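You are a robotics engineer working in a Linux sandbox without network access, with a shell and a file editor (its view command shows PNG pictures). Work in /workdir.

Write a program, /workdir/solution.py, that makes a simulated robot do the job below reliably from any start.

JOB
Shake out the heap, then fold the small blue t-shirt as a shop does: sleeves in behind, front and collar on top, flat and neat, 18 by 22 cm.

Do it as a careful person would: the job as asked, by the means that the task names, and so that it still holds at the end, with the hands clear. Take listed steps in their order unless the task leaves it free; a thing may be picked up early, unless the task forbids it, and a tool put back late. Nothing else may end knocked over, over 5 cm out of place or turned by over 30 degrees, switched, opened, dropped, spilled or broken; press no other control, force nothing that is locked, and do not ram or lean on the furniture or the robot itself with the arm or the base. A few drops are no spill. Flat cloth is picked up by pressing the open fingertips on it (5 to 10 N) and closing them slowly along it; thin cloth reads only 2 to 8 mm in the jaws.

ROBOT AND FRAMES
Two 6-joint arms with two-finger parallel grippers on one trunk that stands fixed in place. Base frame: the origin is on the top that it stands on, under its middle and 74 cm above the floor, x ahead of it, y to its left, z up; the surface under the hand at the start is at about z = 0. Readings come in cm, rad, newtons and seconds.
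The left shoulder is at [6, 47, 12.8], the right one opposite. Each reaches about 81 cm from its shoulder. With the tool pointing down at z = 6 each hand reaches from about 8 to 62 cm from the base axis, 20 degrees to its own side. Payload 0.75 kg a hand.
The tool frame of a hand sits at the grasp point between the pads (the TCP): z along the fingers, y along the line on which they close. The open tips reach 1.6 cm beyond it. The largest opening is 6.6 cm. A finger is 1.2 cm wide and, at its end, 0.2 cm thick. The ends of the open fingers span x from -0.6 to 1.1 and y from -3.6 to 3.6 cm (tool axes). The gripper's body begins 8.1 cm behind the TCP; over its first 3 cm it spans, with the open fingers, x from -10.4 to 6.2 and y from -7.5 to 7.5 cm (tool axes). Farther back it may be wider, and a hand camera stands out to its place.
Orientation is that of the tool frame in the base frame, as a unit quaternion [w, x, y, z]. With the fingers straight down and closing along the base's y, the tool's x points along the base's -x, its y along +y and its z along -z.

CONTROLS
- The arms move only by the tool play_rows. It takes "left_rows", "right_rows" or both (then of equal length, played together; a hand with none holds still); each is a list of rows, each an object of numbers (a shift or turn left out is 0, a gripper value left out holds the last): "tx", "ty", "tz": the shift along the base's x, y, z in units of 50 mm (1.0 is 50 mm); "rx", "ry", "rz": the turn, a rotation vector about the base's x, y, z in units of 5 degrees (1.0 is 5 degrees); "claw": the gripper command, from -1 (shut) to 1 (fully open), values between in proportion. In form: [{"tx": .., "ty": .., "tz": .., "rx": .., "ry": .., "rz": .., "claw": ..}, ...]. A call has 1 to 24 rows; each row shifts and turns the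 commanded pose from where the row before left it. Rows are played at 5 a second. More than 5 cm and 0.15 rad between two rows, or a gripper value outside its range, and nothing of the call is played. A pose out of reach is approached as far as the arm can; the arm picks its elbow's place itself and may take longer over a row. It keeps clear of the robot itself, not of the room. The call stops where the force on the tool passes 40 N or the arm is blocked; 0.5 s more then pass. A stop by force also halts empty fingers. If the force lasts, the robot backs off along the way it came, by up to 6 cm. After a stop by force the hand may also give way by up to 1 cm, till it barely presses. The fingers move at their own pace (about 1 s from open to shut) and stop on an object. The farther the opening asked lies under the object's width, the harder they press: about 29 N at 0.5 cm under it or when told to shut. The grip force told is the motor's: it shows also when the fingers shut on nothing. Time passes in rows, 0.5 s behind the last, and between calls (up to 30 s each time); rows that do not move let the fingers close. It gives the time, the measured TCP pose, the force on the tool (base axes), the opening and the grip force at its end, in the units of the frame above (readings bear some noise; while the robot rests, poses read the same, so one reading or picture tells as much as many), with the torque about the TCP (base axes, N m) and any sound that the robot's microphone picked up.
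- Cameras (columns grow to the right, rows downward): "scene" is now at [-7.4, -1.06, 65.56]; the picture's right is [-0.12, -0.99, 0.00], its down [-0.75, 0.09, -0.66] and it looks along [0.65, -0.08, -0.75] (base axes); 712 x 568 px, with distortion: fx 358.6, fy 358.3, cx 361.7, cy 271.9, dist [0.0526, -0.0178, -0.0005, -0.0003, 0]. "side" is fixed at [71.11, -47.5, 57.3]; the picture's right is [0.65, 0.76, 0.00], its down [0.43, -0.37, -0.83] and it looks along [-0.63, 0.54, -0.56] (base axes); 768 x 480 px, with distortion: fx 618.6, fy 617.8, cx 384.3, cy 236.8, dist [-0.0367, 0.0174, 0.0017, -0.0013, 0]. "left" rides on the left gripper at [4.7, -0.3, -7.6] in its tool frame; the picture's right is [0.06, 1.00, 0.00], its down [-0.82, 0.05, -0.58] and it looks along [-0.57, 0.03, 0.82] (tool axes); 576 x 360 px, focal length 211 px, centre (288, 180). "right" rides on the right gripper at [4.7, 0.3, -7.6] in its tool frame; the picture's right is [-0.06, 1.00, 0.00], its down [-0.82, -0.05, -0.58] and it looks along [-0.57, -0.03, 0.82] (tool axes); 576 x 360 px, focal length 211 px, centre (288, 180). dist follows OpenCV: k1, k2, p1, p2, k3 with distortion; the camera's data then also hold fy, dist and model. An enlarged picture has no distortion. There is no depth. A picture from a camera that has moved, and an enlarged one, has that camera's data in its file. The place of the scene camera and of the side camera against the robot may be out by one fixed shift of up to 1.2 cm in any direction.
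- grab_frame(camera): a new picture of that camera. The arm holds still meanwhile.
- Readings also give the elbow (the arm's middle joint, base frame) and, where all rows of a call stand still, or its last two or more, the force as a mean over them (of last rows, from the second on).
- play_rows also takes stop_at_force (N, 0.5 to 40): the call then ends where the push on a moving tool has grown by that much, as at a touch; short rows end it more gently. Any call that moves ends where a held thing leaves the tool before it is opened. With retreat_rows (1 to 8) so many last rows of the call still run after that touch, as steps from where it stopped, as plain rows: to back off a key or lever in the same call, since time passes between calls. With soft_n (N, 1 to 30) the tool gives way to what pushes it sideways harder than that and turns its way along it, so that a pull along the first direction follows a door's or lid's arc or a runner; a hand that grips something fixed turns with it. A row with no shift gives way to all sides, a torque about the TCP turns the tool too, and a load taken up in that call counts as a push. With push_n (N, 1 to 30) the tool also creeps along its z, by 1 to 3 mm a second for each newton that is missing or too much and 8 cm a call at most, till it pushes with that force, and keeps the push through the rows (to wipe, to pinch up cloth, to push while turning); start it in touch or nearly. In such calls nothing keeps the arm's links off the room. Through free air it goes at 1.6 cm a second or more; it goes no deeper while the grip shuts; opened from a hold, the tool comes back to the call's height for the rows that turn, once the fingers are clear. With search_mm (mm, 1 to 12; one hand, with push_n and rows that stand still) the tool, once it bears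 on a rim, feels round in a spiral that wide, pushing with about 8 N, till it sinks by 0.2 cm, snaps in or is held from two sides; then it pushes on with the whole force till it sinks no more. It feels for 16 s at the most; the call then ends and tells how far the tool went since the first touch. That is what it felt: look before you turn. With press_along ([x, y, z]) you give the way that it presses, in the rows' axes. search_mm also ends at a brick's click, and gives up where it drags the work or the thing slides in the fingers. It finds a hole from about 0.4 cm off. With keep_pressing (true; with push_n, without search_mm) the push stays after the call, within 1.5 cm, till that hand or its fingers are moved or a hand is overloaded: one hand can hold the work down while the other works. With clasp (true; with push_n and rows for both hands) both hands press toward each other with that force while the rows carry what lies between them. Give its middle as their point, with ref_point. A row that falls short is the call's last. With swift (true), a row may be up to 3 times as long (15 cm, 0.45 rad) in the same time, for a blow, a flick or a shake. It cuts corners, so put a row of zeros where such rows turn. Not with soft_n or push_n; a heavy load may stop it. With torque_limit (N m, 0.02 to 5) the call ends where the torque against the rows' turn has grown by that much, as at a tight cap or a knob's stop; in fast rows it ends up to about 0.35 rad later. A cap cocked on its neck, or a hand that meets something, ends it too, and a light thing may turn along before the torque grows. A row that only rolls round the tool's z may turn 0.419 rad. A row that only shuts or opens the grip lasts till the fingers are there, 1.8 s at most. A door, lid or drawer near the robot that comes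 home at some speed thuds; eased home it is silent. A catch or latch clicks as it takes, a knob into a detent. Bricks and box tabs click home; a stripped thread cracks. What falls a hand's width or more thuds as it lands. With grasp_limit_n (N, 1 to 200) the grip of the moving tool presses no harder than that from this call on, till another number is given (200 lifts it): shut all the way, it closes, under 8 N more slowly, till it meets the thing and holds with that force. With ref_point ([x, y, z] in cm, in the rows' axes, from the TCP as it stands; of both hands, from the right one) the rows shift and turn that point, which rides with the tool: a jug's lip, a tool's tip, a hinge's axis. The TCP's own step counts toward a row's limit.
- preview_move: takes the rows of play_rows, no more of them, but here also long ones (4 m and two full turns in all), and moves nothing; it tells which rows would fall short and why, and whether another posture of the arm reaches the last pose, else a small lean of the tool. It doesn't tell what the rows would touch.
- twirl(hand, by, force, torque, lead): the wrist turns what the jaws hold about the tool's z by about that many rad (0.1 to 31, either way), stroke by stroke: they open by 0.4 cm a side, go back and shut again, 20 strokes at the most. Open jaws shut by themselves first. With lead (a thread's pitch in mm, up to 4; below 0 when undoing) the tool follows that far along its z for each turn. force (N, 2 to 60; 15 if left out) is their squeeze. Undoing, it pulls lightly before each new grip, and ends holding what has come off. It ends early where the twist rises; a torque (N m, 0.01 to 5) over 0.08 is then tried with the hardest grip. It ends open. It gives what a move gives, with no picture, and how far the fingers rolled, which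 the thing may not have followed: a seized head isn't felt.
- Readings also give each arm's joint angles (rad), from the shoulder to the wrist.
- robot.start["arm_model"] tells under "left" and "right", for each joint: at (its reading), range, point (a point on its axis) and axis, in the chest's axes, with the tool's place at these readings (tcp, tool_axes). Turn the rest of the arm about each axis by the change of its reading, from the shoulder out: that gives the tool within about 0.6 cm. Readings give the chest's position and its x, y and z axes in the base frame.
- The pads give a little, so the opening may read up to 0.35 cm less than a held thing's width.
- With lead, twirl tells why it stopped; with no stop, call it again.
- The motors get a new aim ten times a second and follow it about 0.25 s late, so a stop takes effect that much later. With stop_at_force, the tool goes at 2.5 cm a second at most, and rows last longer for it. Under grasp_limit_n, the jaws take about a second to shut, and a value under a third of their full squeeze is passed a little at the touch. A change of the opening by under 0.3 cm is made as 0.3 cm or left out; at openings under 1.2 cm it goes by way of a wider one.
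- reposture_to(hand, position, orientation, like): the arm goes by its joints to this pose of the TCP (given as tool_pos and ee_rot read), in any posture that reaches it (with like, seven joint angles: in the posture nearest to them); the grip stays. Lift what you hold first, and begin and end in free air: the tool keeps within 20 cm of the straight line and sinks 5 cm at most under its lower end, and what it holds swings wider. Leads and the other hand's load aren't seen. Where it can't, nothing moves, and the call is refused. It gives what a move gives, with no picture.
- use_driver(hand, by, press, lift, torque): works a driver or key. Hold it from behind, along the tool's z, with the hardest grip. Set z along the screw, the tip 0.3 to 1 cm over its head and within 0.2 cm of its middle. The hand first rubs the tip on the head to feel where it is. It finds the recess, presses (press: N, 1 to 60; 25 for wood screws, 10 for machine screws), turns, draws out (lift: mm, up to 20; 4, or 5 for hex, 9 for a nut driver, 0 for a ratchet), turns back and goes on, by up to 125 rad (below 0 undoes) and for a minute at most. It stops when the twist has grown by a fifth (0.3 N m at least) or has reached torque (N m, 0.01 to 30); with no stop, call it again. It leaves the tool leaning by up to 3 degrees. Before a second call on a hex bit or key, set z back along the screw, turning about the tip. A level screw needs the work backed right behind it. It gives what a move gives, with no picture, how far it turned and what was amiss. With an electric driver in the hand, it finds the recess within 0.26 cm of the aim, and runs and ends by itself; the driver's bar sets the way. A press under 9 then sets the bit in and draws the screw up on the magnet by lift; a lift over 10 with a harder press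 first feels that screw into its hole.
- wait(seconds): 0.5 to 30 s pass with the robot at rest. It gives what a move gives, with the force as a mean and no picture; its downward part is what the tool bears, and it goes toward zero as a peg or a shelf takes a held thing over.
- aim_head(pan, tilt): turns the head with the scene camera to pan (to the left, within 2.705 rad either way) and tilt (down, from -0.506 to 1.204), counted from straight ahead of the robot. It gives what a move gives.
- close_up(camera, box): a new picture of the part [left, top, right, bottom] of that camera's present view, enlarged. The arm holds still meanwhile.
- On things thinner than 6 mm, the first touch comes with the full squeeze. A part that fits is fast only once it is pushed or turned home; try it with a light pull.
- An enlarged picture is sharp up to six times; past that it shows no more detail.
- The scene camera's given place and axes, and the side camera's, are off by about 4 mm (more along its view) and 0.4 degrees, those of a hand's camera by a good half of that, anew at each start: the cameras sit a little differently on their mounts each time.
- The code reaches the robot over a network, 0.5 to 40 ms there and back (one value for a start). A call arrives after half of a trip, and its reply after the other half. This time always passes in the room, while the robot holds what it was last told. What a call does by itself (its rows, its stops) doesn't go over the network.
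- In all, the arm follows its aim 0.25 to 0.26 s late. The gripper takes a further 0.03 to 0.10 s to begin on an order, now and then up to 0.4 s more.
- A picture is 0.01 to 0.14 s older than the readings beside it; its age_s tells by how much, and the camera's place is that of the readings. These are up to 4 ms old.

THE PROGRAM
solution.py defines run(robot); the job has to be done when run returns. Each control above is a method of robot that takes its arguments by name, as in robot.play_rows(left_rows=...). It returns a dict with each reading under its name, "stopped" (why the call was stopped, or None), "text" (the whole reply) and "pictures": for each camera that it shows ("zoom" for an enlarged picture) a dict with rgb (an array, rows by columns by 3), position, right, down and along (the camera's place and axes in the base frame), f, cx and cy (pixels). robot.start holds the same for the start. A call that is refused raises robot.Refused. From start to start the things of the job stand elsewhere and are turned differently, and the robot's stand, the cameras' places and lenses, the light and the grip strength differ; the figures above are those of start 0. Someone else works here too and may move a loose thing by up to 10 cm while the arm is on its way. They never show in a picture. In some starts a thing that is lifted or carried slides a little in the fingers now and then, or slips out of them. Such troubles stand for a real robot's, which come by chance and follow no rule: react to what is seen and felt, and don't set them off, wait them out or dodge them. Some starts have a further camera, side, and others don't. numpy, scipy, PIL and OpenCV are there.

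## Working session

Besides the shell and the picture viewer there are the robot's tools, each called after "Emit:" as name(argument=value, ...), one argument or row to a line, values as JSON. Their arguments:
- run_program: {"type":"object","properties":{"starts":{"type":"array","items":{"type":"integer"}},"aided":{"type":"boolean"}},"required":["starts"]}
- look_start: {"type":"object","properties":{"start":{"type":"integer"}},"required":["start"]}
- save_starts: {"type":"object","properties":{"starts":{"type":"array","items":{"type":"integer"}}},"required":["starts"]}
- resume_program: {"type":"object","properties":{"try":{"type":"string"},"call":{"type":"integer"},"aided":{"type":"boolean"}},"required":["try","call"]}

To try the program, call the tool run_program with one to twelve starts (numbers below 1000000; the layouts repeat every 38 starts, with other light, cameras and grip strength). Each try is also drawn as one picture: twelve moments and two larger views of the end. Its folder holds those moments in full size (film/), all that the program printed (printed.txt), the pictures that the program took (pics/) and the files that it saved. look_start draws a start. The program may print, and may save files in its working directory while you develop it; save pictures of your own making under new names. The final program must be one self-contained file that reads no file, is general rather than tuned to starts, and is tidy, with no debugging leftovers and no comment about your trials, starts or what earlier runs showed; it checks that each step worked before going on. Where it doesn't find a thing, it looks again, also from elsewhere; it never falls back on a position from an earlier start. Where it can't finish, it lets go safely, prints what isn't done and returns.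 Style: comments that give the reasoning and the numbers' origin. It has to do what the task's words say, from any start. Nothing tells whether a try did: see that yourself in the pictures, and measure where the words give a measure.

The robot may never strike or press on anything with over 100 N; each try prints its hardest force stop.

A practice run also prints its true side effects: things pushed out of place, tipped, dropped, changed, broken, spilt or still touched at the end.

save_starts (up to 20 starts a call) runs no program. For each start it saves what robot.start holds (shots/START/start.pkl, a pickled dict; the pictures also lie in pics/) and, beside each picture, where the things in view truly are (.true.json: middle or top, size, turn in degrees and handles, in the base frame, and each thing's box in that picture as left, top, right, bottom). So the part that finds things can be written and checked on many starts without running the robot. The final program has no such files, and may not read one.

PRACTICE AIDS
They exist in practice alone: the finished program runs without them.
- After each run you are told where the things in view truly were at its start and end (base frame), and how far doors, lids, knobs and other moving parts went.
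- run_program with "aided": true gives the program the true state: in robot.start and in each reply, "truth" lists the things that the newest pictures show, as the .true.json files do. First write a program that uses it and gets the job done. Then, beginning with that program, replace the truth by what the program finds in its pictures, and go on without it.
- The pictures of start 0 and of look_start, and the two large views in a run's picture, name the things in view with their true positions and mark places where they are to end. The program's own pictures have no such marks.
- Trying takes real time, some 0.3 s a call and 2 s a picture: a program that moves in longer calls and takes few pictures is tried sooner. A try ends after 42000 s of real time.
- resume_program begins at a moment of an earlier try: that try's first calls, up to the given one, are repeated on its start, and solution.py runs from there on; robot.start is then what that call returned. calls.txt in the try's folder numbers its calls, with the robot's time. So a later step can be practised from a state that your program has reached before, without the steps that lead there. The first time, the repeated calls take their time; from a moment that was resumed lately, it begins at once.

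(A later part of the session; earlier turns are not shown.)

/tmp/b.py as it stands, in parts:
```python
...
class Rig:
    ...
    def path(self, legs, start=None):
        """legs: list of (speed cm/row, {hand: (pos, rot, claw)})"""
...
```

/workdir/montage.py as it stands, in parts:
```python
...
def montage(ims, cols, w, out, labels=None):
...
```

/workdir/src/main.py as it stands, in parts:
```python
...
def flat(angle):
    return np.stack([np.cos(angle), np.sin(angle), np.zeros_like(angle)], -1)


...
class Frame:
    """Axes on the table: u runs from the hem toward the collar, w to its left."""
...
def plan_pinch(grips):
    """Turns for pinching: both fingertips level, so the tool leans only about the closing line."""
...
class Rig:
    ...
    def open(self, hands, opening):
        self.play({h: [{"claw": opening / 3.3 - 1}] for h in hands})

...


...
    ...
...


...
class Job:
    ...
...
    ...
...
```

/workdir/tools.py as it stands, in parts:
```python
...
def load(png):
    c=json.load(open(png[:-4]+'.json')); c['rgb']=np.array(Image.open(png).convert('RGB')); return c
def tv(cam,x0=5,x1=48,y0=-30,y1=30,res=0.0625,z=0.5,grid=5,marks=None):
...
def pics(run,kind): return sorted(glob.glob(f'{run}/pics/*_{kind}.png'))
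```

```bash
        self.now.update(self.robot.aim_head(pan=pan, tilt=tilt))
        self.n += 1  #DEV

    def picture(self, camera="scene"):
        """A picture with the robot's own parts blacked out."""
        reply = self.robot.grab_frame(camera=camera)
        self.n += 1; LOG(f"  [{self.n}] pic", camera, reply.get("truth", "") if camera == "scene" else "")  #DEV
        shot = dict(reply["pictures"][camera])
        shot["rgb"] = rgb = np.array(shot["rgb"], np.uint8, order="C")
        if camera == "scene":
            for ball in np.vstack([spheres(h, self.tip(h), self.turn(h))[1:] for h in HANDS]):
                depth = (ball[:3] - shot["position"]) @ shot["along"]
                centre = tuple(int(c) for c in project(shot, ball[:3]))
                cv2.circle(rgb, centre, int(shot["f"] * (ball[3] + 0.5) / max(depth, 5)), (0, 0, 0), -1)
        else:
            half = self.now[camera + "_gripper_width"] / 2 * self.turn(camera)[:, 1]
            for side in (1, -1):
                outline = np.array([[-6, -7], [120, 22], [400, 45], [400, 300], [45, 300]]) * [side, 1]
                cv2.fillPoly(rgb, [(project(shot, self.tip(camera) + side * half) + outline).astype(np.int32)], (0, 0, 0))
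        return shot


# ---------------------------------------------------------------- seeing

CELL = 0.2
GRID = np.stack(mesh(np.arange(-12, 75, CELL), np.arange(-50, 50, CELL), [0.0]), -1)[:, :, 0]
NAP = 0.5 * UP


def project(shot, points):
    rays = points - np.asarray(shot["position"], float)
    depth = np.maximum(rays @ shot["along"], 1e-2)
    x, y = np.clip(rays @ shot["right"] / depth, -2, 2), np.clip(rays @ shot["down"] / depth, -2, 2)
    if shot.get("dist") is not None:
        k1, k2, p1, p2, k3 = shot["dist"]
        r2 = np.minimum(x * x + y * y, 2.5)
        stretch = 1 + k1 * r2 + k2 * r2**2 + k3 * r2**3
        x, y = (x * stretch + 2 * p1 * x * y + p2 * (r2 + 2 * x * x),
                y * stretch + p1 * (r2 + 2 * y * y) + 2 * p2 * x * y)
    return np.stack([shot["f"] * x + shot["cx"], shot.get("fy", shot["f"]) * y + shot["cy"]], -1)


def sample(shot, points):
    pixels = project(shot, points).astype(np.float32)
    return cv2.remap(cv2.GaussianBlur(shot["rgb"], (0, 0), 0.6), pixels[..., 0], pixels[..., 1], cv2.INTER_LINEAR)


def largest(mask):
    labels, count = ndimage.label(mask)
    return labels == 1 + np.argmax(np.bincount(labels.ravel())[1:]) if count else mask


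View = namedtuple("View", "cloth fish bare")


def see(shot, points=GRID + NAP):
    """What the picture shows at these points: the shirt, its red print, and what is surely not shirt."""
    r, g, b = np.moveaxis(sample(shot, points).astype(float), -1, 0)
    blue = (b - r > 0.3 * b + 4) & (g > r) & (b > g)
    red = (r > 1.9 * g + 10) & (r > 1.5 * b) & (b > 0.7 * g)
    cloth = ndimage.binary_opening(blue | red)
    labels, _ = ndimage.label(ndimage.binary_closing(cloth, iterations=2))
    votes = np.bincount(labels[blue & (labels > 0)], minlength=2)
    shirt = ndimage.binary_fill_holes(labels == max(1, np.argmax(votes)))
    enclosed = ndimage.binary_fill_holes(ndimage.binary_closing(blue & shirt, iterations=2))
    return View(shirt, red & enclosed, ~cloth & ~shirt & (r > 45) & (r >= 0.95 * b))


def area(mask):
    return mask.sum() * CELL**2


def covers(mask, points):
    cells = np.round((points - GRID[0, 0])[..., :2] / CELL).astype(int)
    return mask[tuple(np.moveaxis(np.clip(cells, 0, np.array(mask.shape) - 1), -1, 0))]


class Table:
    """The straight edges of the table ahead of the robot."""

    def __init__(self, shot):
        rays = Frame((0, 0), 0).origin + flat(np.radians(np.arange(-62, 63)))[:, None] * np.arange(12, 85, CELL)[:, None]
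        colour = sample(shot, rays).astype(float)
        unknown = ndimage.binary_dilation((colour.max(-1) == 0) | covers(see(shot).cloth, rays), np.ones((3, 21)))
        slope = ndimage.gaussian_filter1d(np.log(colour + 10), 1.2, axis=1, order=1)
        step = (np.maximum(-slope[..., 0], 1.5 * (slope[..., 2] - slope[..., 0])) > 0.04) & ~unknown
        hits = rays[np.arange(len(rays)), np.minimum(step.argmax(1) + 1, rays.shape[1] - 1)][step.any(1)]
        self.edges, normals = [(flat(0.0), 85.0)], flat(np.radians(np.arange(-100, 100, 0.5)))
        while len(hits) >= 10:
            offsets = (hits @ normals.T).T
            near = abs(offsets[:, :, None] - offsets[:, None, :]) < 0.4
            which, through = np.unravel_index(np.argmax(near.sum(-1) * (offsets > 25)), offsets.shape)
            if near[which, through].sum() < 10:
                break
            self.edges.append((normals[which], offsets[which][near[which, through]].mean()))
            hits = hits[offsets[which] < self.edges[-1][1] - 1.5]

    def margin(self, points):
        return np.min([distance - points @ normal for normal, distance in self.edges], 0)


Corner = namedtuple("Corner", "point inward sharp")


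def corners(mask):
    """The outline's convex corners. sharp is 0 on a straight edge and 0.25 at a right angle."""
    soft = cv2.GaussianBlur(mask.astype(np.float32), (0, 0), 1.4 / CELL)
    slope = np.stack([*np.gradient(soft), np.zeros_like(soft)], -1)
    lines = cv2.findContours(mask.astype(np.uint8), cv2.RETR_EXTERNAL, cv2.CHAIN_APPROX_NONE)[0]
    if not lines:
        return []
    columns, rows = max(lines, key=len)[:, 0].T
    sharp = ndimage.gaussian_filter1d(0.53 - soft[rows, columns].astype(float), 1, mode="wrap")
    peaks = (sharp == ndimage.maximum_filter1d(sharp, int(6 / CELL), mode="wrap")) & (sharp > 0.05)
    return [Corner(GRID[r, c], unit(slope[r, c]), s) for r, c, s in zip(rows[peaks], columns[peaks], sharp[peaks])]


def outermost(mask, near, direction, radius):
    points = GRID[mask]
    points = points[norm(points - level(near, 0)) < radius]
    if not len(points):
        raise Mishap("the cloth is not where it was expected")
    return points[np.argmax(points @ direction)]


def hems(mask):
    """Frames of the outline's stretches that look like the hem, each with its two corners (left first)."""
    found = []
    tips = [c.point for c in corners(mask) if c.sharp > 0.13]
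    for left in tips:
        for right in tips:
            half = norm(left - right) / 2
            if not BODY - 4.5 < 2 * half < BODY + 3:
                continue
            frame = Frame((left + right) / 2, bearing(left - right) - np.pi / 2)
            share = lambda us, ws: covers(mask, frame.at(*mesh(np.arange(*us, 0.5), np.arange(*ws, 0.5)))).mean()
            inside = share((1.5, 9), (2 - half, half - 2))
            outside = max(share((-4, -1.5), (-half, half)), share((0, 8), (half + 2, half + 4)),
                          share((0, 8), (-half - 4, -half - 2)))
            if inside > 0.95 and outside < 0.15:
                found.append((inside - outside - abs(2 * half - BODY) / 20, frame, (left, right)))
    return [f[1:] for f in sorted(found, key=lambda f: -f[0])]


def edge_line(shot, frame, side, first, last):
    """(w at u = 0, slope) of the cloth's edge on one side, from the stretch of it that is in plain view."""
    us, ws = np.arange(-4, LENGTH + 4, CELL), side * np.arange(-26, 26, CELL)
    points = frame.at(*mesh(us, ws), NAP[2])
    r, g, b = np.moveaxis(sample(shot, points).astype(float), -1, 0)
    cloth = ndimage.binary_opening((b - r > 0.3 * b + 4) & (g > r) & (b > g), iterations=2)
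    bare = (r > 45) & (r >= 0.95 * b)
    index = len(ws) - 1 - cloth[:, ::-1].argmax(1)
    beyond = np.minimum(index[:, None] + np.arange(3, 6), len(ws) - 1)
    good = cloth.any(1) & np.take_along_axis(bare, beyond, 1).all(1) & (us > first) & (us < last)
    if good.sum() < 3 / CELL:
        return None
    us, ws = us[good], ws[index[good]] + side * CELL / 2
    weights = np.ones(len(us))
    for _ in range(5):
        middle = np.average(us, weights=weights), np.average(ws, weights=weights)
        slope = (weights * (us - middle[0]) * (ws - middle[1])).sum() / ((weights * (us - middle[0])**2).sum() + 100)
        line = np.array([middle[1] - slope * middle[0], slope])
        weights = 1 / (1 + ((ws - line[0] - slope * us) / 0.5)**2)
    return line


# ---------------------------------------------------------------- the job

TOP = 47.0


class Job:
    def __init__(self, robot):
        self.rig = Rig(robot)
        self.shot = self.view = self.table = self.place = None
        self.released = []

    # -- looking

    def park(self):
        tips = {h: np.array([27.0, 35.0 * SIDE[h], 19.0]) for h in HANDS}
        rise = {h: level(self.rig.tip(h), max(self.rig.tip(h)[2], 9)) for h in HANDS}
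        turns = {h: join(heading(h, tips[h]) * UP) for h in HANDS}
        for _ in range(2):
            if self.rig.move(Leg(FAST, rise), Leg(FAST, tips, turns)):
                break

    def look(self):
        for pan, tilt in ((None, None), (0.5, 1.0), (-0.5, 1.0), (0, 1.2)):
            if pan is not None:
                self.rig.head(pan, tilt)
            self.shot = self.rig.picture()
            self.view = see(self.shot)
            if pan is not None:
                self.rig.head(0, 0.85)
            if area(self.view.cloth) > 100:
                LOG("look area", area(self.view.cloth), "fish", area(self.view.fish))  #DEV
                return self.view.cloth
        raise Mishap("the shirt is not in sight")

    def survey(self):
        """Find the table's edges and the best place on it for the spread shirt."""
        self.park()
        self.rig.head(0, 0.85)
        self.table = Table(self.rig.picture())
        angle, ahead, aside = (a.ravel() for a in mesh(np.radians(np.arange(-36, 37, 3)), np.arange(8.5, 16), np.arange(-12, 13)))
        spot = lambda u, w: flat(angle) * (ahead + u)[:, None] + flat(angle + np.pi / 2) * (aside + w)[:, None]
        cost = 0.4 * np.maximum(13 - ahead, 0)**2 + 5 * angle**2
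        for side in (1, -1):
            for u, w, hand in ((1.5, 15, -1), (31, 22, 1), (31, -4, 1), (38, 7.5, 1)):
                cost += np.maximum(norm((spot(u, side * w) - SHOULDER[HAND[side * hand]])[:, :2]) - 59, 0)**2 / 20
            for u, w in ((32, 23), (40, 9), (LENGTH, 5)):
                cost += np.maximum(2.5 - self.table.margin(spot(u, side * w)), 0)**2
        best = np.argmin(cost)
        self.place = Frame(spot(0, 0)[best], angle[best])
        LOG("table", [(round(np.degrees(bearing(n)), 1), round(d, 1)) for n, d in self.table.edges], "place", self.place.origin, np.degrees(self.place.angle), cost[best])  #DEV

    # -- pinching and letting go

    def realign(self, hand, grip):
        """The grip, shifted so that the hand's own camera sees the same outline round it as the head did."""
        view = see(self.rig.picture(hand), grip.point * [1, 1, 0] + NAP + np.stack(mesh(*[np.arange(-40, 41) * CELL] * 2, [0]), -1)[:, :, 0])
        near = np.stack(mesh(*[np.arange(-25, 26) * CELL] * 2, [0]), -1)[:, :, 0]
        pattern = (2.0 * covers(self.view.cloth, grip.point + near) - 1) * np.exp(-(norm(near) / 3.5)**2)
        seen = view.cloth.astype(np.float32) - view.bare
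        score = cv2.matchTemplate(seen, pattern.astype(np.float32), cv2.TM_CCORR)
        score /= cv2.matchTemplate(abs(seen), abs(pattern).astype(np.float32), cv2.TM_CCORR) + 50
        shifts = near[10:-10, 10:-10]
        best = np.unravel_index(np.argmax(score - 0.012 * norm(shifts)**2), score.shape)
        LOG("realign", hand, grip.point, shifts[best], float(score[best]))  #DEV
        return grip._replace(point=grip.point + shifts[best])

    def nearest_tip(self, hand, grip):
        """The most pointed free end that the hand's own camera sees near the grip."""
        view = see(self.rig.picture(hand))
        tips = [c for c in corners(largest(ndimage.binary_opening(~view.bare, iterations=2) & (norm(GRID - grip.point) < 16)))
                if norm(c.point - grip.point) < 8 and covers(view.cloth, c.point + c.inward) and self.table.margin(c.point) > 0]
        if not tips:
            return grip
        best = max(tips, key=lambda c: 30 * c.sharp - norm(c.point + 2.3 * c.inward - grip.point))
        LOG("tip", hand, grip.point, "->", best.point, best.sharp)  #DEV
        return tip_grip(best)

    def pinch(self, grips, opening, rough=False):
        """Pinch the cloth with each hand of grips; gives the hands that hold."""
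        rig, hover = self.rig, 8.0 if rough else 3.5
        at = lambda hands, z: {h: level(grips[h].point, z) for h in hands}
        cost, turns = plan_pinch(grips)
        LOG("pinch", {h: np.round(g.point[:2], 1).tolist() for h, g in grips.items()}, "cost", cost)  #DEV
        if turns is None:
            raise Mishap("the cloth is out of reach")
        LOG("  turns", {h: np.degrees(split(h, grips[h].point, turns[h])).round().tolist() for h in grips})  #DEV
        rig.move(Leg(FAST, at(grips, hover + 4), turns, opening), Leg(2.5, at(grips, hover)))
        if any(norm(rig.tip(h) - level(grips[h].point, hover)) > 4 for h in grips):
            raise Mishap("a hand did not get to the cloth")
        r, g, b = np.moveaxis(sample(rig.picture(), GRID + NAP).astype(float), -1, 0)
        blue = ndimage.binary_opening((b - r > 0.3 * b + 4) & (g > r) & (b > g), iterations=2) & (self.table.margin(GRID) > 0)
        if area(blue & ~ndimage.binary_dilation(self.view.cloth, iterations=5)) > 8:
            raise Mishap("the shirt was moved")
        better = {h: (self.nearest_tip if rough else self.realign)(h, grips[h]) for h in grips}
        if not rough:
            grips = better
        elif plan_pinch(better)[1]:
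            grips, turns = better, plan_pinch(better)[1]
            rig.move(Leg(FAST, at(grips, hover), turns), Leg(2.5, at(grips, hover - 3)))
        empty = list(grips)
        for _ in range(3):
            rig.move(Leg(2.5, at(empty, 2.4), turns), Leg(1.0, at(empty, 0.7)))
            for h in empty: rig.picture(h)  #DEV
            rig.press_and_shut(empty)
            rig.move(Leg(1.2, {h: rig.tip(h) + 1.5 * UP for h in empty}, None, 0.0))
            empty = [h for h in empty if not rig.holds(h)]
            if not empty:
                break
            LOG("EMPTY", empty)  #DEV
            grips = {h: g._replace(point=g.point + 0.9 * g.inward) for h, g in grips.items()}
            rig.open(empty, opening + 0.5)
        return [h for h in grips if rig.holds(h)]

    def let_go(self, hands=HANDS, away=None):
        """Open, draw the fingers back out of the cloth along their own line, and park."""
        rig = self.rig
        self.released = [level(rig.tip(h), 0) for h in hands]
        rig.open(hands, 3.0)
        back = {h: rig.tip(h) - 4 * rig.turn(h)[:, 2] + (0 if away is None else away) for h in hands}
        rig.move(Leg(2.0, back), Leg(FAST, {h: back[h] + 3 * UP for h in hands}))
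        self.park()

    # -- shaking out

    def hanging(self, hands):
        """(sag of the upper edge, length, area of the print) of the cloth that hangs from the hands."""
        tips = [self.rig.tip(h) for h in hands]
        middle = np.mean(tips, 0)
        across = unit(tips[0] - tips[1]) if len(tips) == 2 else self.place.w
        drops, ws = np.arange(-2, middle[2] + 2, CELL), np.arange(-30, 30, CELL)
        view = see(self.rig.picture(), middle + ws[:, None] * across - drops[:, None, None] * UP)
        centre = view.cloth[:, abs(ws) < 2].any(1)
        if not centre.any():
            return 0.0, LENGTH, 0.0
        return drops[centre.argmax()], drops[view.cloth.any(1)].max(), area(view.fish)

    def spread(self, frame, hands, span, u, z):
        return {h: frame.at(u, SIDE[h] * span / 2 * (len(hands) - 1), z) for h in hands}

    def hold_turns(self, frame, tips, yaws, lean):
        return plan_carry(tips, {h: spin(-lean * frame.w) @ join((yaws[h] + frame.angle) * UP) for h in tips})

    def room(self, frame, half):
        us = np.arange(15, 46.0)
        inside = np.minimum(self.table.margin(frame.at(us, half)), self.table.margin(frame.at(us, -half))) > 3
        return us[inside].max(initial=15)

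    def shake_out(self, grips, hem):
        """Lift the shirt by these grips, shake it, pull it taut and lay it down."""
        rig, place = self.rig, self.place
        hands = self.pinch(grips, 4.4 if hem else 5.6, rough=not hem)
        if not hands:
            raise Mishap("the fingers found no cloth")
        idle = [h for h in grips if h not in hands]
        if idle:
            rig.move(Leg(FAST, {h: level(rig.tip(h), 12) for h in idle}), Leg(FAST, {h: np.array([27.0, 38.0 * SIDE[h], 19.0]) for h in idle}))
        tips = [rig.tip(h) for h in sorted(hands)]
        span = norm(tips[0] - tips[-1])
        angle = wrap(bearing(tips[0] - tips[-1]) - np.pi / 2) if span else place.angle
        yaws = {h: split(h, rig.tip(h), rig.turn(h))[2] - angle for h in hands}
        hang, top = min(20.0, self.room(place, 0) - 6), TOP if span else TOP + 6
        path = [self.spread(Frame(np.mean(tips, 0) * (1 - t) + place.at(hang, 0) * t, angle * (1 - t) + place.angle * t),
                            hands, span, 0, top * t**0.7) for t in np.linspace(0, 1, 9)[1:]]
        rig.move(Leg(FAST, {h: [p[h] for p in path] for h in hands}, self.hold_turns(place, path[-1], yaws, 0.7), 0.0))
        if not all(rig.holds(h) for h in hands):
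            return self.put_down(hands, span, yaws)
        strokes = [Leg(14, self.spread(place, hands, span, hang + u, top + z)) for u, z in ((4, -7), (-2, 2)) * 2]
        rig.move(*strokes, Leg(14, self.spread(place, hands, span, hang, top)), swift=True)
        for _ in range(4):
            if not all(rig.holds(h) for h in hands):
                return self.put_down(hands, span, yaws)
            sag, length, fish = self.hanging(hands)
            span = norm(rig.tip(hands[0]) - rig.tip(hands[-1]))
            taut = min(np.hypot(span, 1.8 * max(sag - 0.5, 0)), 46)
            LOG("hang span", span, "sag", sag, "length", length, "fish", fish, "taut", taut)  #DEV
            if len(hands) == 1 or taut < span + 0.7:
                break
            span = taut
            tips = self.spread(place, hands, span, hang, top)
            rig.move(Leg(2.5, tips, self.hold_turns(place, tips, yaws, 0.7)))
        if hem and len(hands) == 2 and length > 33 and span > BODY - 7:
            if fish < 8:
                return self.turn_round(span, yaws)
            return self.lay(place, hands, span + V.get("taut", 0), yaws, LENGTH, 44, fling=V.get("fling", 1))
        length = float(np.clip(length, 25, top - 2))
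        self.lay(place, hands, span, yaws, length, min(length + 4, self.room(place, 14 * (len(hands) - 1))))

    def put_down(self, hands, span, yaws):
        """One hand lost its hold: the other lays down what it still has."""
        held = [h for h in hands if self.rig.holds(h)]
        LOG("SLIP", held)  #DEV
        if not held:
            raise Mishap("the shirt slipped out of the fingers")
        rig = self.rig
        idle = [h for h in hands if h not in held]
        if idle:
            rig.move(Leg(FAST, {h: np.array([27.0, 38.0 * SIDE[h], 30.0]) for h in idle}))
        self.lay(self.place, held, span, yaws, TOP + 2, self.room(self.place, 0))

    def lay(self, frame, hands, span, yaws, length, run, fling=False):
        """Lay the hanging cloth out along the frame, its held edge last, at the frame's origin."""
        rig = self.rig
        at = lambda u, z: self.spread(frame, hands, span, u, z)
        high = min(length + 5, TOP + 6)
        far, end = at(run, high), at(0, 1.3)
        far_turns, end_turns = self.hold_turns(frame, far, yaws, 0.7), self.hold_turns(frame, end, yaws, V.get("lean", 0.6))
        knee = at(0.25 * run, max(high - 0.78 * run, 0.22 * run))
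        if fling:
            first = at(run - 13, high - 11)
            rig.move(Leg(13, far, far_turns), Leg(9, first), Leg(6, knee, end_turns), Leg(4, end), swift=True)
        else:
            rig.move(Leg(FAST, far, far_turns))
            rig.move(Leg(7, at(run - 10, high - 8)), Leg(5, knee, end_turns), Leg(4, end), swift=True)
        if max(rig.tip(h)[2] for h in hands) > 5:
            held = [h for h in hands if rig.holds(h)] or hands
            rig.move(Leg(FAST, {h: end[h] for h in held}, end_turns))
        rig.picture()  #DEV
        self.let_go(hands, -frame.u)

    def turn_round(self, span, yaws):
        """The back faces the robot: lay the hem down a quarter turned, and take it up with the hands swapped."""
        LOG("TURN")  #DEV
        rig = self.rig
        x = min(29.0, self.table.margin(np.zeros(3)) - span / 2 - 4)
        span = min(span, 2 * (x - 11))
        side = max((1, -1), key=lambda s: self.table.margin(np.array([x + span / 2, 20.0 * s, 0])))
        frame = Frame((x, -5.0 * side), side * np.pi / 2)
        middle = (rig.tip("left") + rig.tip("right")) / 2
        path = [self.spread(Frame(middle * (1 - t) + frame.at(22, 0) * t, self.place.angle * (1 - t) + frame.angle * t),
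                            HANDS, span, 0, TOP - 12 * t * t) for t in np.linspace(0, 1, 7)[1:]]
        rig.move(Leg(FAST, {h: [p[h] for p in path] for h in HANDS}, self.hold_turns(frame, path[-1], yaws, 0.3)))
        end = self.spread(frame, HANDS, span, 0, 1.3)
        rig.move(Leg(FAST, {h: [self.spread(frame, HANDS, span, 9, 8)[h], end[h]] for h in HANDS}, self.hold_turns(frame, end, yaws, 0.3)))
        self.let_go(HANDS, -frame.u)
        mask = self.look()
        ends = [outermost(mask, end[h], SIDE[h] * frame.w - frame.u, 6) for h in HANDS]
        grips = hem_grips(frame, ends)
        self.shake_out({"left": grips["right"], "right": grips["left"]}, hem=True)

    def choose_hem(self, mask):
        for frame, ends in hems(mask):
            just_held = all(any(norm(e - p) < 6 for p in self.released) for e in ends)
            if just_held and frame.of(GRID[mask])[0].max() < 35 or min(self.table.margin(np.array(ends))) < 1:
                continue
            grips = hem_grips(frame, ends)
            swapped = {"left": grips["right"], "right": grips["left"]}
            ways = [(grips, frame.angle), (swapped, frame.angle + np.pi)]
            for grips, angle in ways[::-1] if area(self.view.fish) > 8 else ways:
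                if abs(wrap(angle - self.place.angle)) < 1.9 and plan_pinch(grips)[1]:
                    return grips
        return None

    def choose_tips(self, mask):
        tips = [c for c in corners(mask) if self.table.margin(c.point + 2 * c.inward) > 1]
        worth = [40 * min(c.sharp, 0.27) + 0.5 * min([25] + [norm(c.point - p) for p in self.released]) for c in tips]
        pairs = sorted(((worth[i] + worth[j] + min(norm(a.point - b.point), 34), i, j) for i, a in enumerate(tips)
                        for j, b in enumerate(tips) if norm(a.point - b.point) > 13 and bearing(a.point - b.point) > 0), reverse=True)
        best = (-np.inf, None)
        for value, i, j in pairs[:12]:
            if value > best[0]:
                for a, b in ((i, j), (j, i))[:1 + (abs(unit(tips[i].point - tips[j].point)[1]) < 0.3)]:
                    grips = {"left": tip_grip(tips[a]), "right": tip_grip(tips[b])}
                    best = max(best, (value - 3 * plan_pinch(grips)[0], grips), key=lambda b: b[0])
        if best[1] is None:
            singles = [(w - 3 * plan_pinch({h: tip_grip(c)})[0], {h: tip_grip(c)}) for w, c in zip(worth, tips) for h in HANDS]
            best = max([best] + singles, key=lambda b: b[0])
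        if best[1] is None:
            raise Mishap("no end of the shirt is in reach")
        return best[1]

    # -- folding

    def squared(self, frame, sides):
        """The frame laid along the cloth's edges on these sides, from its hem, midway between its edges."""
        points = GRID[self.view.cloth]
        for _ in range(2):
            us, ws = frame.of(points)
            hem = np.percentile(us, 1)
            frame = Frame(frame.at(hem, np.median(ws[us < hem + 20])), frame.angle)
            lines = {s: edge_line(self.shot, frame, s, 3, last) for s, last in sides.items()}
            if any(line is None for line in lines.values()):
                raise Mishap("the shirt's edges are hidden")
            frame = Frame(frame.origin, frame.angle + np.mean([line[1] for line in lines.values()]))
        us, ws = frame.of(points)
        low = (us > 4) & (us < 20)
        left, right = (edge_line(self.shot, frame, s, 3, 21) for s in (1, -1))
        if left is None or right is None:
            raise Mishap("the shirt's edges are hidden")
        left, right = left @ [1, 12], right @ [1, 12]
        hem = np.median([us[abs(ws - w) < 0.5].min(initial=9) for w in np.linspace(right + 2, left - 2, 9)])
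        return Frame(frame.at(hem, (left + right) / 2), frame.angle), left - right, us.max() - hem

    def ready(self, mask):
        """The shirt's frame if it lies spread out, face down, where the hands can fold it."""
        for frame, _ in hems(mask):
            if abs(wrap(frame.angle - self.place.angle)) > 0.35 or area(self.view.fish) > 3:
                continue
            frame, width, length = self.squared(frame, {1: 21, -1: 21})
            us, ws = mesh(np.arange(1.5, 39, 0.5), np.arange(-14.5, 14.6, 0.5))
            body = covers(mask, frame.at(us, ws))[us < 41.5 - 0.5 * abs(ws)].mean()
            LOG("ready?", frame.origin, np.degrees(frame.angle), "width", width, "length", length, "body", body)  #DEV
            if width > BODY - 2 and LENGTH - 2.5 < length < LENGTH + 3 and body > 0.97 and norm(frame.origin - self.place.origin) < 7:
                return frame
        return None

    def fold_side(self, frame, side, first):
        """Fold one side with its sleeve onto the back."""
        rig, mask = self.rig, self.view.cloth
        frame, width, length = self.squared(frame, {1: 21, -1: 21} if first else {-side: 36})
        goal = (width + WIDE) / 2 if first else WIDE
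        out = side * frame.w
        corner = outermost(mask, frame.at(0, side * width / 2), out - frame.u, 6)
        on_table = mask & (self.table.margin(GRID) > 1.2)
        cuff = outermost(on_table, frame.at(31, side * (width / 2 + 4)), out + 0.15 * frame.u, 9)
        near, far = HAND[-side], HAND[side]
        grips = {near: Grip(corner + 1.5 * frame.u - 0.9 * out, frame.angle + np.pi / 2, unit(0.5 * frame.u - out)),
                 far: Grip(cuff - 1.4 * out - 0.4 * frame.u, frame.angle + np.pi / 2, -out)}
        if len(self.pinch(grips, 4.2)) < 2:
            raise Mishap("the side was not caught")
        turns = {h: join(split(h, rig.tip(h), rig.turn(h)) * UP) for h in HANDS}
        t = np.linspace(0, np.pi, 11)[1:]
        arcs, heights = {}, {near: 1.8, far: 2.6}
        for h in HANDS:
            u, w = frame.of(rig.tip(h))
            radius = side * frame.of(grips[h].point)[1] + width / 2 - goal - 2.3
            arcs[h] = frame.at(u, w - side * radius * (1 - np.cos(t)), heights[h] + V.get("arc", 0.6) * radius * np.sin(t))
        turns = plan_carry({h: arcs[h][-1] for h in HANDS}, turns)
        rig.move(Leg(3.0, arcs, turns))
        for _ in range(3):
            if not all(rig.holds(h) for h in HANDS):
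                raise Mishap("the side slipped out of the fingers")
            shot = rig.picture()
            fold, other = edge_line(shot, frame, side, 0, 34), edge_line(shot, frame, -side, 0, 21 if first else 34)
            if fold is None:
                break
            if other is None:
                other = np.array([-side * width / 2, 0])
            spare = {h: side * (fold - other * [1, 1]) @ [1, frame.of(rig.tip(h))[0]] - goal for h in HANDS}
            LOG("fold", fold, "other", other, "goal", goal, "spare", spare[near], spare[far])  #DEV
            if max(spare.values()) < 0.3:
                break
            rig.move(Leg(1.5, {h: level(rig.tip(h) - out * np.clip(1.7 * spare[h], 0, 5), heights[h]) for h in HANDS}))
        self.let_go()
        self.look()
        frame, width, length = self.squared(frame, {side: 36} if first else {1: 36, -1: 36})
        LOG("side done: width", width, "goal", goal, "length", length, "lines", edge_line(self.shot, frame, 1, 1, 36), edge_line(self.shot, frame, -1, 1, 36))  #DEV
        return frame

    def fold_across(self, frame):
        """Carry the shoulders over onto the hem, which turns the front and the collar up."""
        rig, mask = self.rig, self.view.cloth
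        frame, width, length = self.squared(frame, {1: 36, -1: 36})
        grips = {}
        for h in HANDS:
            out = SIDE[h] * frame.w
            corner = outermost(mask, frame.at(length - 3, SIDE[h] * width / 2), frame.u + 1.4 * out, 7)
            grips[h] = Grip(corner - 1.7 * frame.u - 1.3 * out, frame.angle + V.get("diag", 0) * SIDE[h], unit(-frame.u - 0.5 * out))
        if len(self.pinch(grips, 4.8)) < 2:
            raise Mishap("the shoulders were not caught")
        t = np.linspace(0, np.pi, 13)[1:]
        arcs = {}
        for h in HANDS:
            u, w = frame.of(rig.tip(h))
            radius = (u - 3.0) / 2
            arcs[h] = frame.at(u - radius * (1 - np.cos(t)), w + 0.3 * SIDE[h], 1.5 + 1.2 * t / np.pi + V.get("over", 0.7) * radius * np.sin(t))
        wishes = {h: spin(-V.get("endlean", 0.5) * frame.w) @ rig.turn(h) for h in HANDS}
        rig.move(Leg(3.5, arcs, plan_carry({h: arcs[h][-1] for h in HANDS}, wishes)))
        rig.picture()  #DEV
        if not all(rig.holds(h) for h in HANDS):
            raise Mishap("a shoulder slipped out of the fingers")
        self.let_go()
        return frame

    def neat(self, frame):
        self.look()
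        view = see(self.shot, GRID + 1.5 * UP)
        us, ws = frame.of(GRID[view.cloth])
        width, length = np.ptp(np.percentile(ws, [1, 99])) / 0.98, np.ptp(np.percentile(us, [1, 99])) / 0.98
        LOG("RESULT", width, length, "fill", area(view.cloth) / width / length, "fish", area(view.fish))  #DEV
        return True

    def do(self):
        self.survey()
        for _ in range(V.get("rounds", 12)):
            if self.rig.now["t"] > V.get("tmax", 600):
                break
            try:
                mask = self.look()
                zoom(self)  #DEV
                frame = self.ready(mask)
                if frame is None:
                    grips = self.choose_hem(mask)
                    LOG("== hem" if grips else "== tips")  #DEV
                    self.shake_out(grips or self.choose_tips(mask), hem=grips is not None)
                    continue
                LOG("== fold")  #DEV
                frame = self.fold_side(frame, 1, True)
                zoom(self)  #DEV
                frame = self.fold_side(frame, -1, False)
                zoom(self)  #DEV
                if self.neat(self.fold_across(frame)):
                    zoom(self)  #DEV
                    return True
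            except Mishap as mishap:
                LOG("MISHAP", mishap)  #DEV
                self.let_go()
        return False


def tip_grip(corner):
    return Grip(corner.point + 2.3 * corner.inward, bearing(corner.inward) + np.pi / 2, corner.inward)


def hem_grips(frame, ends):
    return {h: Grip(end + 0.9 * frame.u - 1.2 * SIDE[h] * frame.w, frame.angle, unit(frame.u - 0.6 * SIDE[h] * frame.w))
            for h, end in zip(HANDS, ends)}


def zoom(job):  #DEV
    uv = project(job.shot, GRID[job.view.cloth]); lo, hi = uv.min(0) - 15, uv.max(0) + 15  #DEV
    job.rig.robot.close_up(camera="scene", box=[float(max(lo[0], 0)), float(max(lo[1], 0)), float(min(hi[0], 711)), float(min(hi[1], 567))]); job.rig.n += 1  #DEV
def run(robot):
    exec(VARIANTS, globals(), {"robot": robot})  #DEV
    job = Job(robot)
    try:  #DEV
        job.do()
    except Exception:  #DEV
        import traceback; LOG(traceback.format_exc())  #DEV
E
cat > build.py <<'E'
"""build.py [final]: src/main.py (+ src/variants.py) -> solution.py"""
import sys
s=open('/workdir/src/main.py').read()
if len(sys.argv)>1:
    s=''.join(l for l in s.splitlines(True) if not l.rstrip().endswith('#DEV'))
else:
    s+='\nVARIANTS = '+repr(open('/workdir/src/variants.py').read())+'\n'
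open('/workdir/solution.py','w').write(s)
E
cat > src/variants.py <<'E'
rng = np.random.default_rng(int(np.asarray(robot.start["pictures"]["scene"]["rgb"], np.int64).sum()) % 100000)
V.update(limit=int(rng.integers(2)), fling=int(rng.integers(3) > 0), lean=float(rng.choice([0.3, 0.7])), arc=float(rng.choice([0.4, 0.7])),
         over=float(rng.choice([0.55, 0.85])), diag=float(rng.choice([0, 0.8])), endlean=float(rng.choice([0.2, 0.7])), tmax=130, rounds=6)
LOG("V", V)
E
python3 build.py; cat > t_table.py <<'E'
import sys; sys.path.insert(0,'/workdir')
import solution as S, numpy as np, glob, time
from tools import load,pics
for r in sorted(glob.glob('runs/008*'))+sorted(glob.glob('runs/007*'))[:6]:
    p=pics(r,'scene')[1]; c=load(p); t=time.time()
    T=S.Table(c)
    print(r[5:],[(round(float(np.degrees(S.bearing(n))),1),round(float(d),1)) for n,d in T.edges[1:]],round(time.time()-t,2))
E
python3 t_table.py
```

```text
008_start40 [(0.0, 41.1)] 0.12
008_start41 [(-45.5, 56.4), (45.0, 46.3)] 0.07
008_start42 [(0.0, 49.8), (-37.5, 25.1), (87.5, 60.8)] 0.11
008_start45 [(-0.5, 76.1)] 0.06
008_start47 [(-45.0, 46.3)] 0.06
008_start60 [(0.5, 35.3)] 0.07
008_start62 [(44.5, 45.8), (-46.5, 70.6), (3.5, 27.9)] 0.12
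008_start64 [(45.5, 45.9), (-46.0, 61.3)] 0.1
008_start66 [(44.5, 46.2), (-46.0, 59.2), (7.0, 26.4)] 0.1
008_start69 [(-45.5, 44.6)] 0.08
008_start72 [(-0.5, 44.6), (-93.0, 52.8)] 0.06
008_start75 [(0.0, 41.2)] 0.1
007_start0 [(45.0, 46.3), (-45.5, 76.0), (-19.5, 31.6)] 0.11
007_start1 [(-46.0, 54.9), (44.0, 46.8)] 0.07
007_start10 [(44.5, 46.2), (-46.0, 64.4)] 0.07
007_start11 [(44.5, 43.9), (-45.5, 54.4)] 0.12
007_start16 [(44.5, 44.7), (-45.5, 69.5), (-36.0, 26.3)] 0.07
007_start20 [(45.0, 44.6), (-45.5, 74.8), (15.5, 28.0)] 0.07
```

```bash
cd /workdir; python3 - <<'E'
s=open('src/main.py').read()
a=s.index("        self.edges, normals = [(flat(0.0), 85.0)]"); b=s.index("    def margin(self, points):")
s=s[:a]+'''        self.edges, normals = [(flat(0.0), 85.0)], flat(np.radians(np.arange(-100, 100, 0.5)))
        left = hits
        while len(left) >= 10:
            offsets = normals @ left.T
            near = abs(offsets[:, :, None] - offsets[:, None, :]) < 0.4
            which, through = np.unravel_index(np.argmax(near.sum(-1) * (offsets > 25)), offsets.shape)
            on_line = near[which, through]
            if on_line.sum() < 10:
                break
            distance = offsets[which][on_line].mean()
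            if (hits @ normals[which] > distance + 1.5).sum() < on_line.sum():
                self.edges.append((normals[which], distance))
            left = left[abs(offsets[which] - distance) > 1]

'''+s[b:]
open('src/main.py','w').write(s)
E
python3 build.py; python3 t_table.py
cat > t_tips.py <<'E'
import sys; sys.path.insert(0,'/workdir')
import solution as S, numpy as np, glob, time, cv2, os, pickle
from tools import *
os.chdir('/workdir'); S.LOG=lambda *a:None
class R: start=pickle.load(open('shots/0/start.pkl','rb'))
ims=[]
def show(c,job,grips,tag):
    x0,x1,y0,y1,res=0,60,-38,32,0.16
    T=tv(c,x0,x1,y0,y1,res,grid=0); px=lambda p:(int((y1-p[1])/res),int((x1-p[0])/res))
    for k in S.corners(job.view.cloth): cv2.circle(T,px(k.point),max(1,int(k.sharp*20)),(255,255,0),1)
    for h,g in (grips or {}).items():
        d=S.flat(g.closing)*2.5; cv2.line(T,px(g.point-d),px(g.point+d),(255,0,0) if h=='left' else (0,255,0),2)
    cv2.putText(T,tag,(4,14),0,0.5,(255,255,0),1); ims.append(T)
for r,k in [(r,1) for r in sorted(glob.glob('runs/008*'))]+[(r,None) for r in sorted(glob.glob('runs/007*'))]:
    job=S.Job(R); first=load(pics(r,'scene')[1]); job.table=S.Table(first); job.place=S.Frame((12,-3),0)
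    if k is None:
        z=pics(r,'zoom')[1]; c=load(z[:-12]+'%03d_scene.png'%(int(z[-12:-9])-1)); job.released=[np.array([15,18,0.]),np.array([15,-22,0.])]
    else: c=first
    job.shot=c; job.view=S.see(c); t=time.time()
    g=job.choose_hem(job.view.cloth); tag='hem'
    if g is None: g=job.choose_tips(job.view.cloth); tag='tips'
    show(c,job,g,f"{r[9:]} {tag} c={S.plan_pinch(g)[0]:.2f} {time.time()-t:.1f}s fish {S.area(job.view.fish):.0f}")
montage(ims,6,330,'v/a.png')
E
python3 t_tips.py
```

```text
008_start40 [(0.0, 41.1)] 0.14
008_start41 [(-45.5, 56.4), (45.0, 46.3)] 0.1
008_start42 [(0.0, 49.8), (87.5, 60.8)] 0.1
008_start45 [(-0.5, 76.1)] 0.07
008_start47 [(-45.0, 46.3)] 0.07
008_start60 [(0.5, 35.3)] 0.08
008_start62 [(44.5, 45.8), (-46.5, 70.6)] 0.1
008_start64 [(45.5, 45.9), (-46.0, 61.3)] 0.09
008_start66 [(44.5, 46.2), (-46.0, 59.2)] 0.09
008_start69 [(-45.5, 44.6)] 0.06
008_start72 [(-0.5, 44.6), (-93.0, 52.8)] 0.11
008_start75 [(0.0, 41.2)] 0.09
007_start0 [(45.0, 46.3), (-45.5, 76.0)] 0.1
007_start1 [(-46.0, 54.9), (44.0, 46.8)] 0.1
007_start10 [(44.5, 46.2), (-46.0, 64.4)] 0.11
007_start11 [(44.5, 43.9), (-45.5, 54.4)] 0.1
007_start16 [(44.5, 44.7), (-45.5, 69.5)] 0.11
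007_start20 [(45.0, 44.6), (-45.5, 74.8)] 0.09
```

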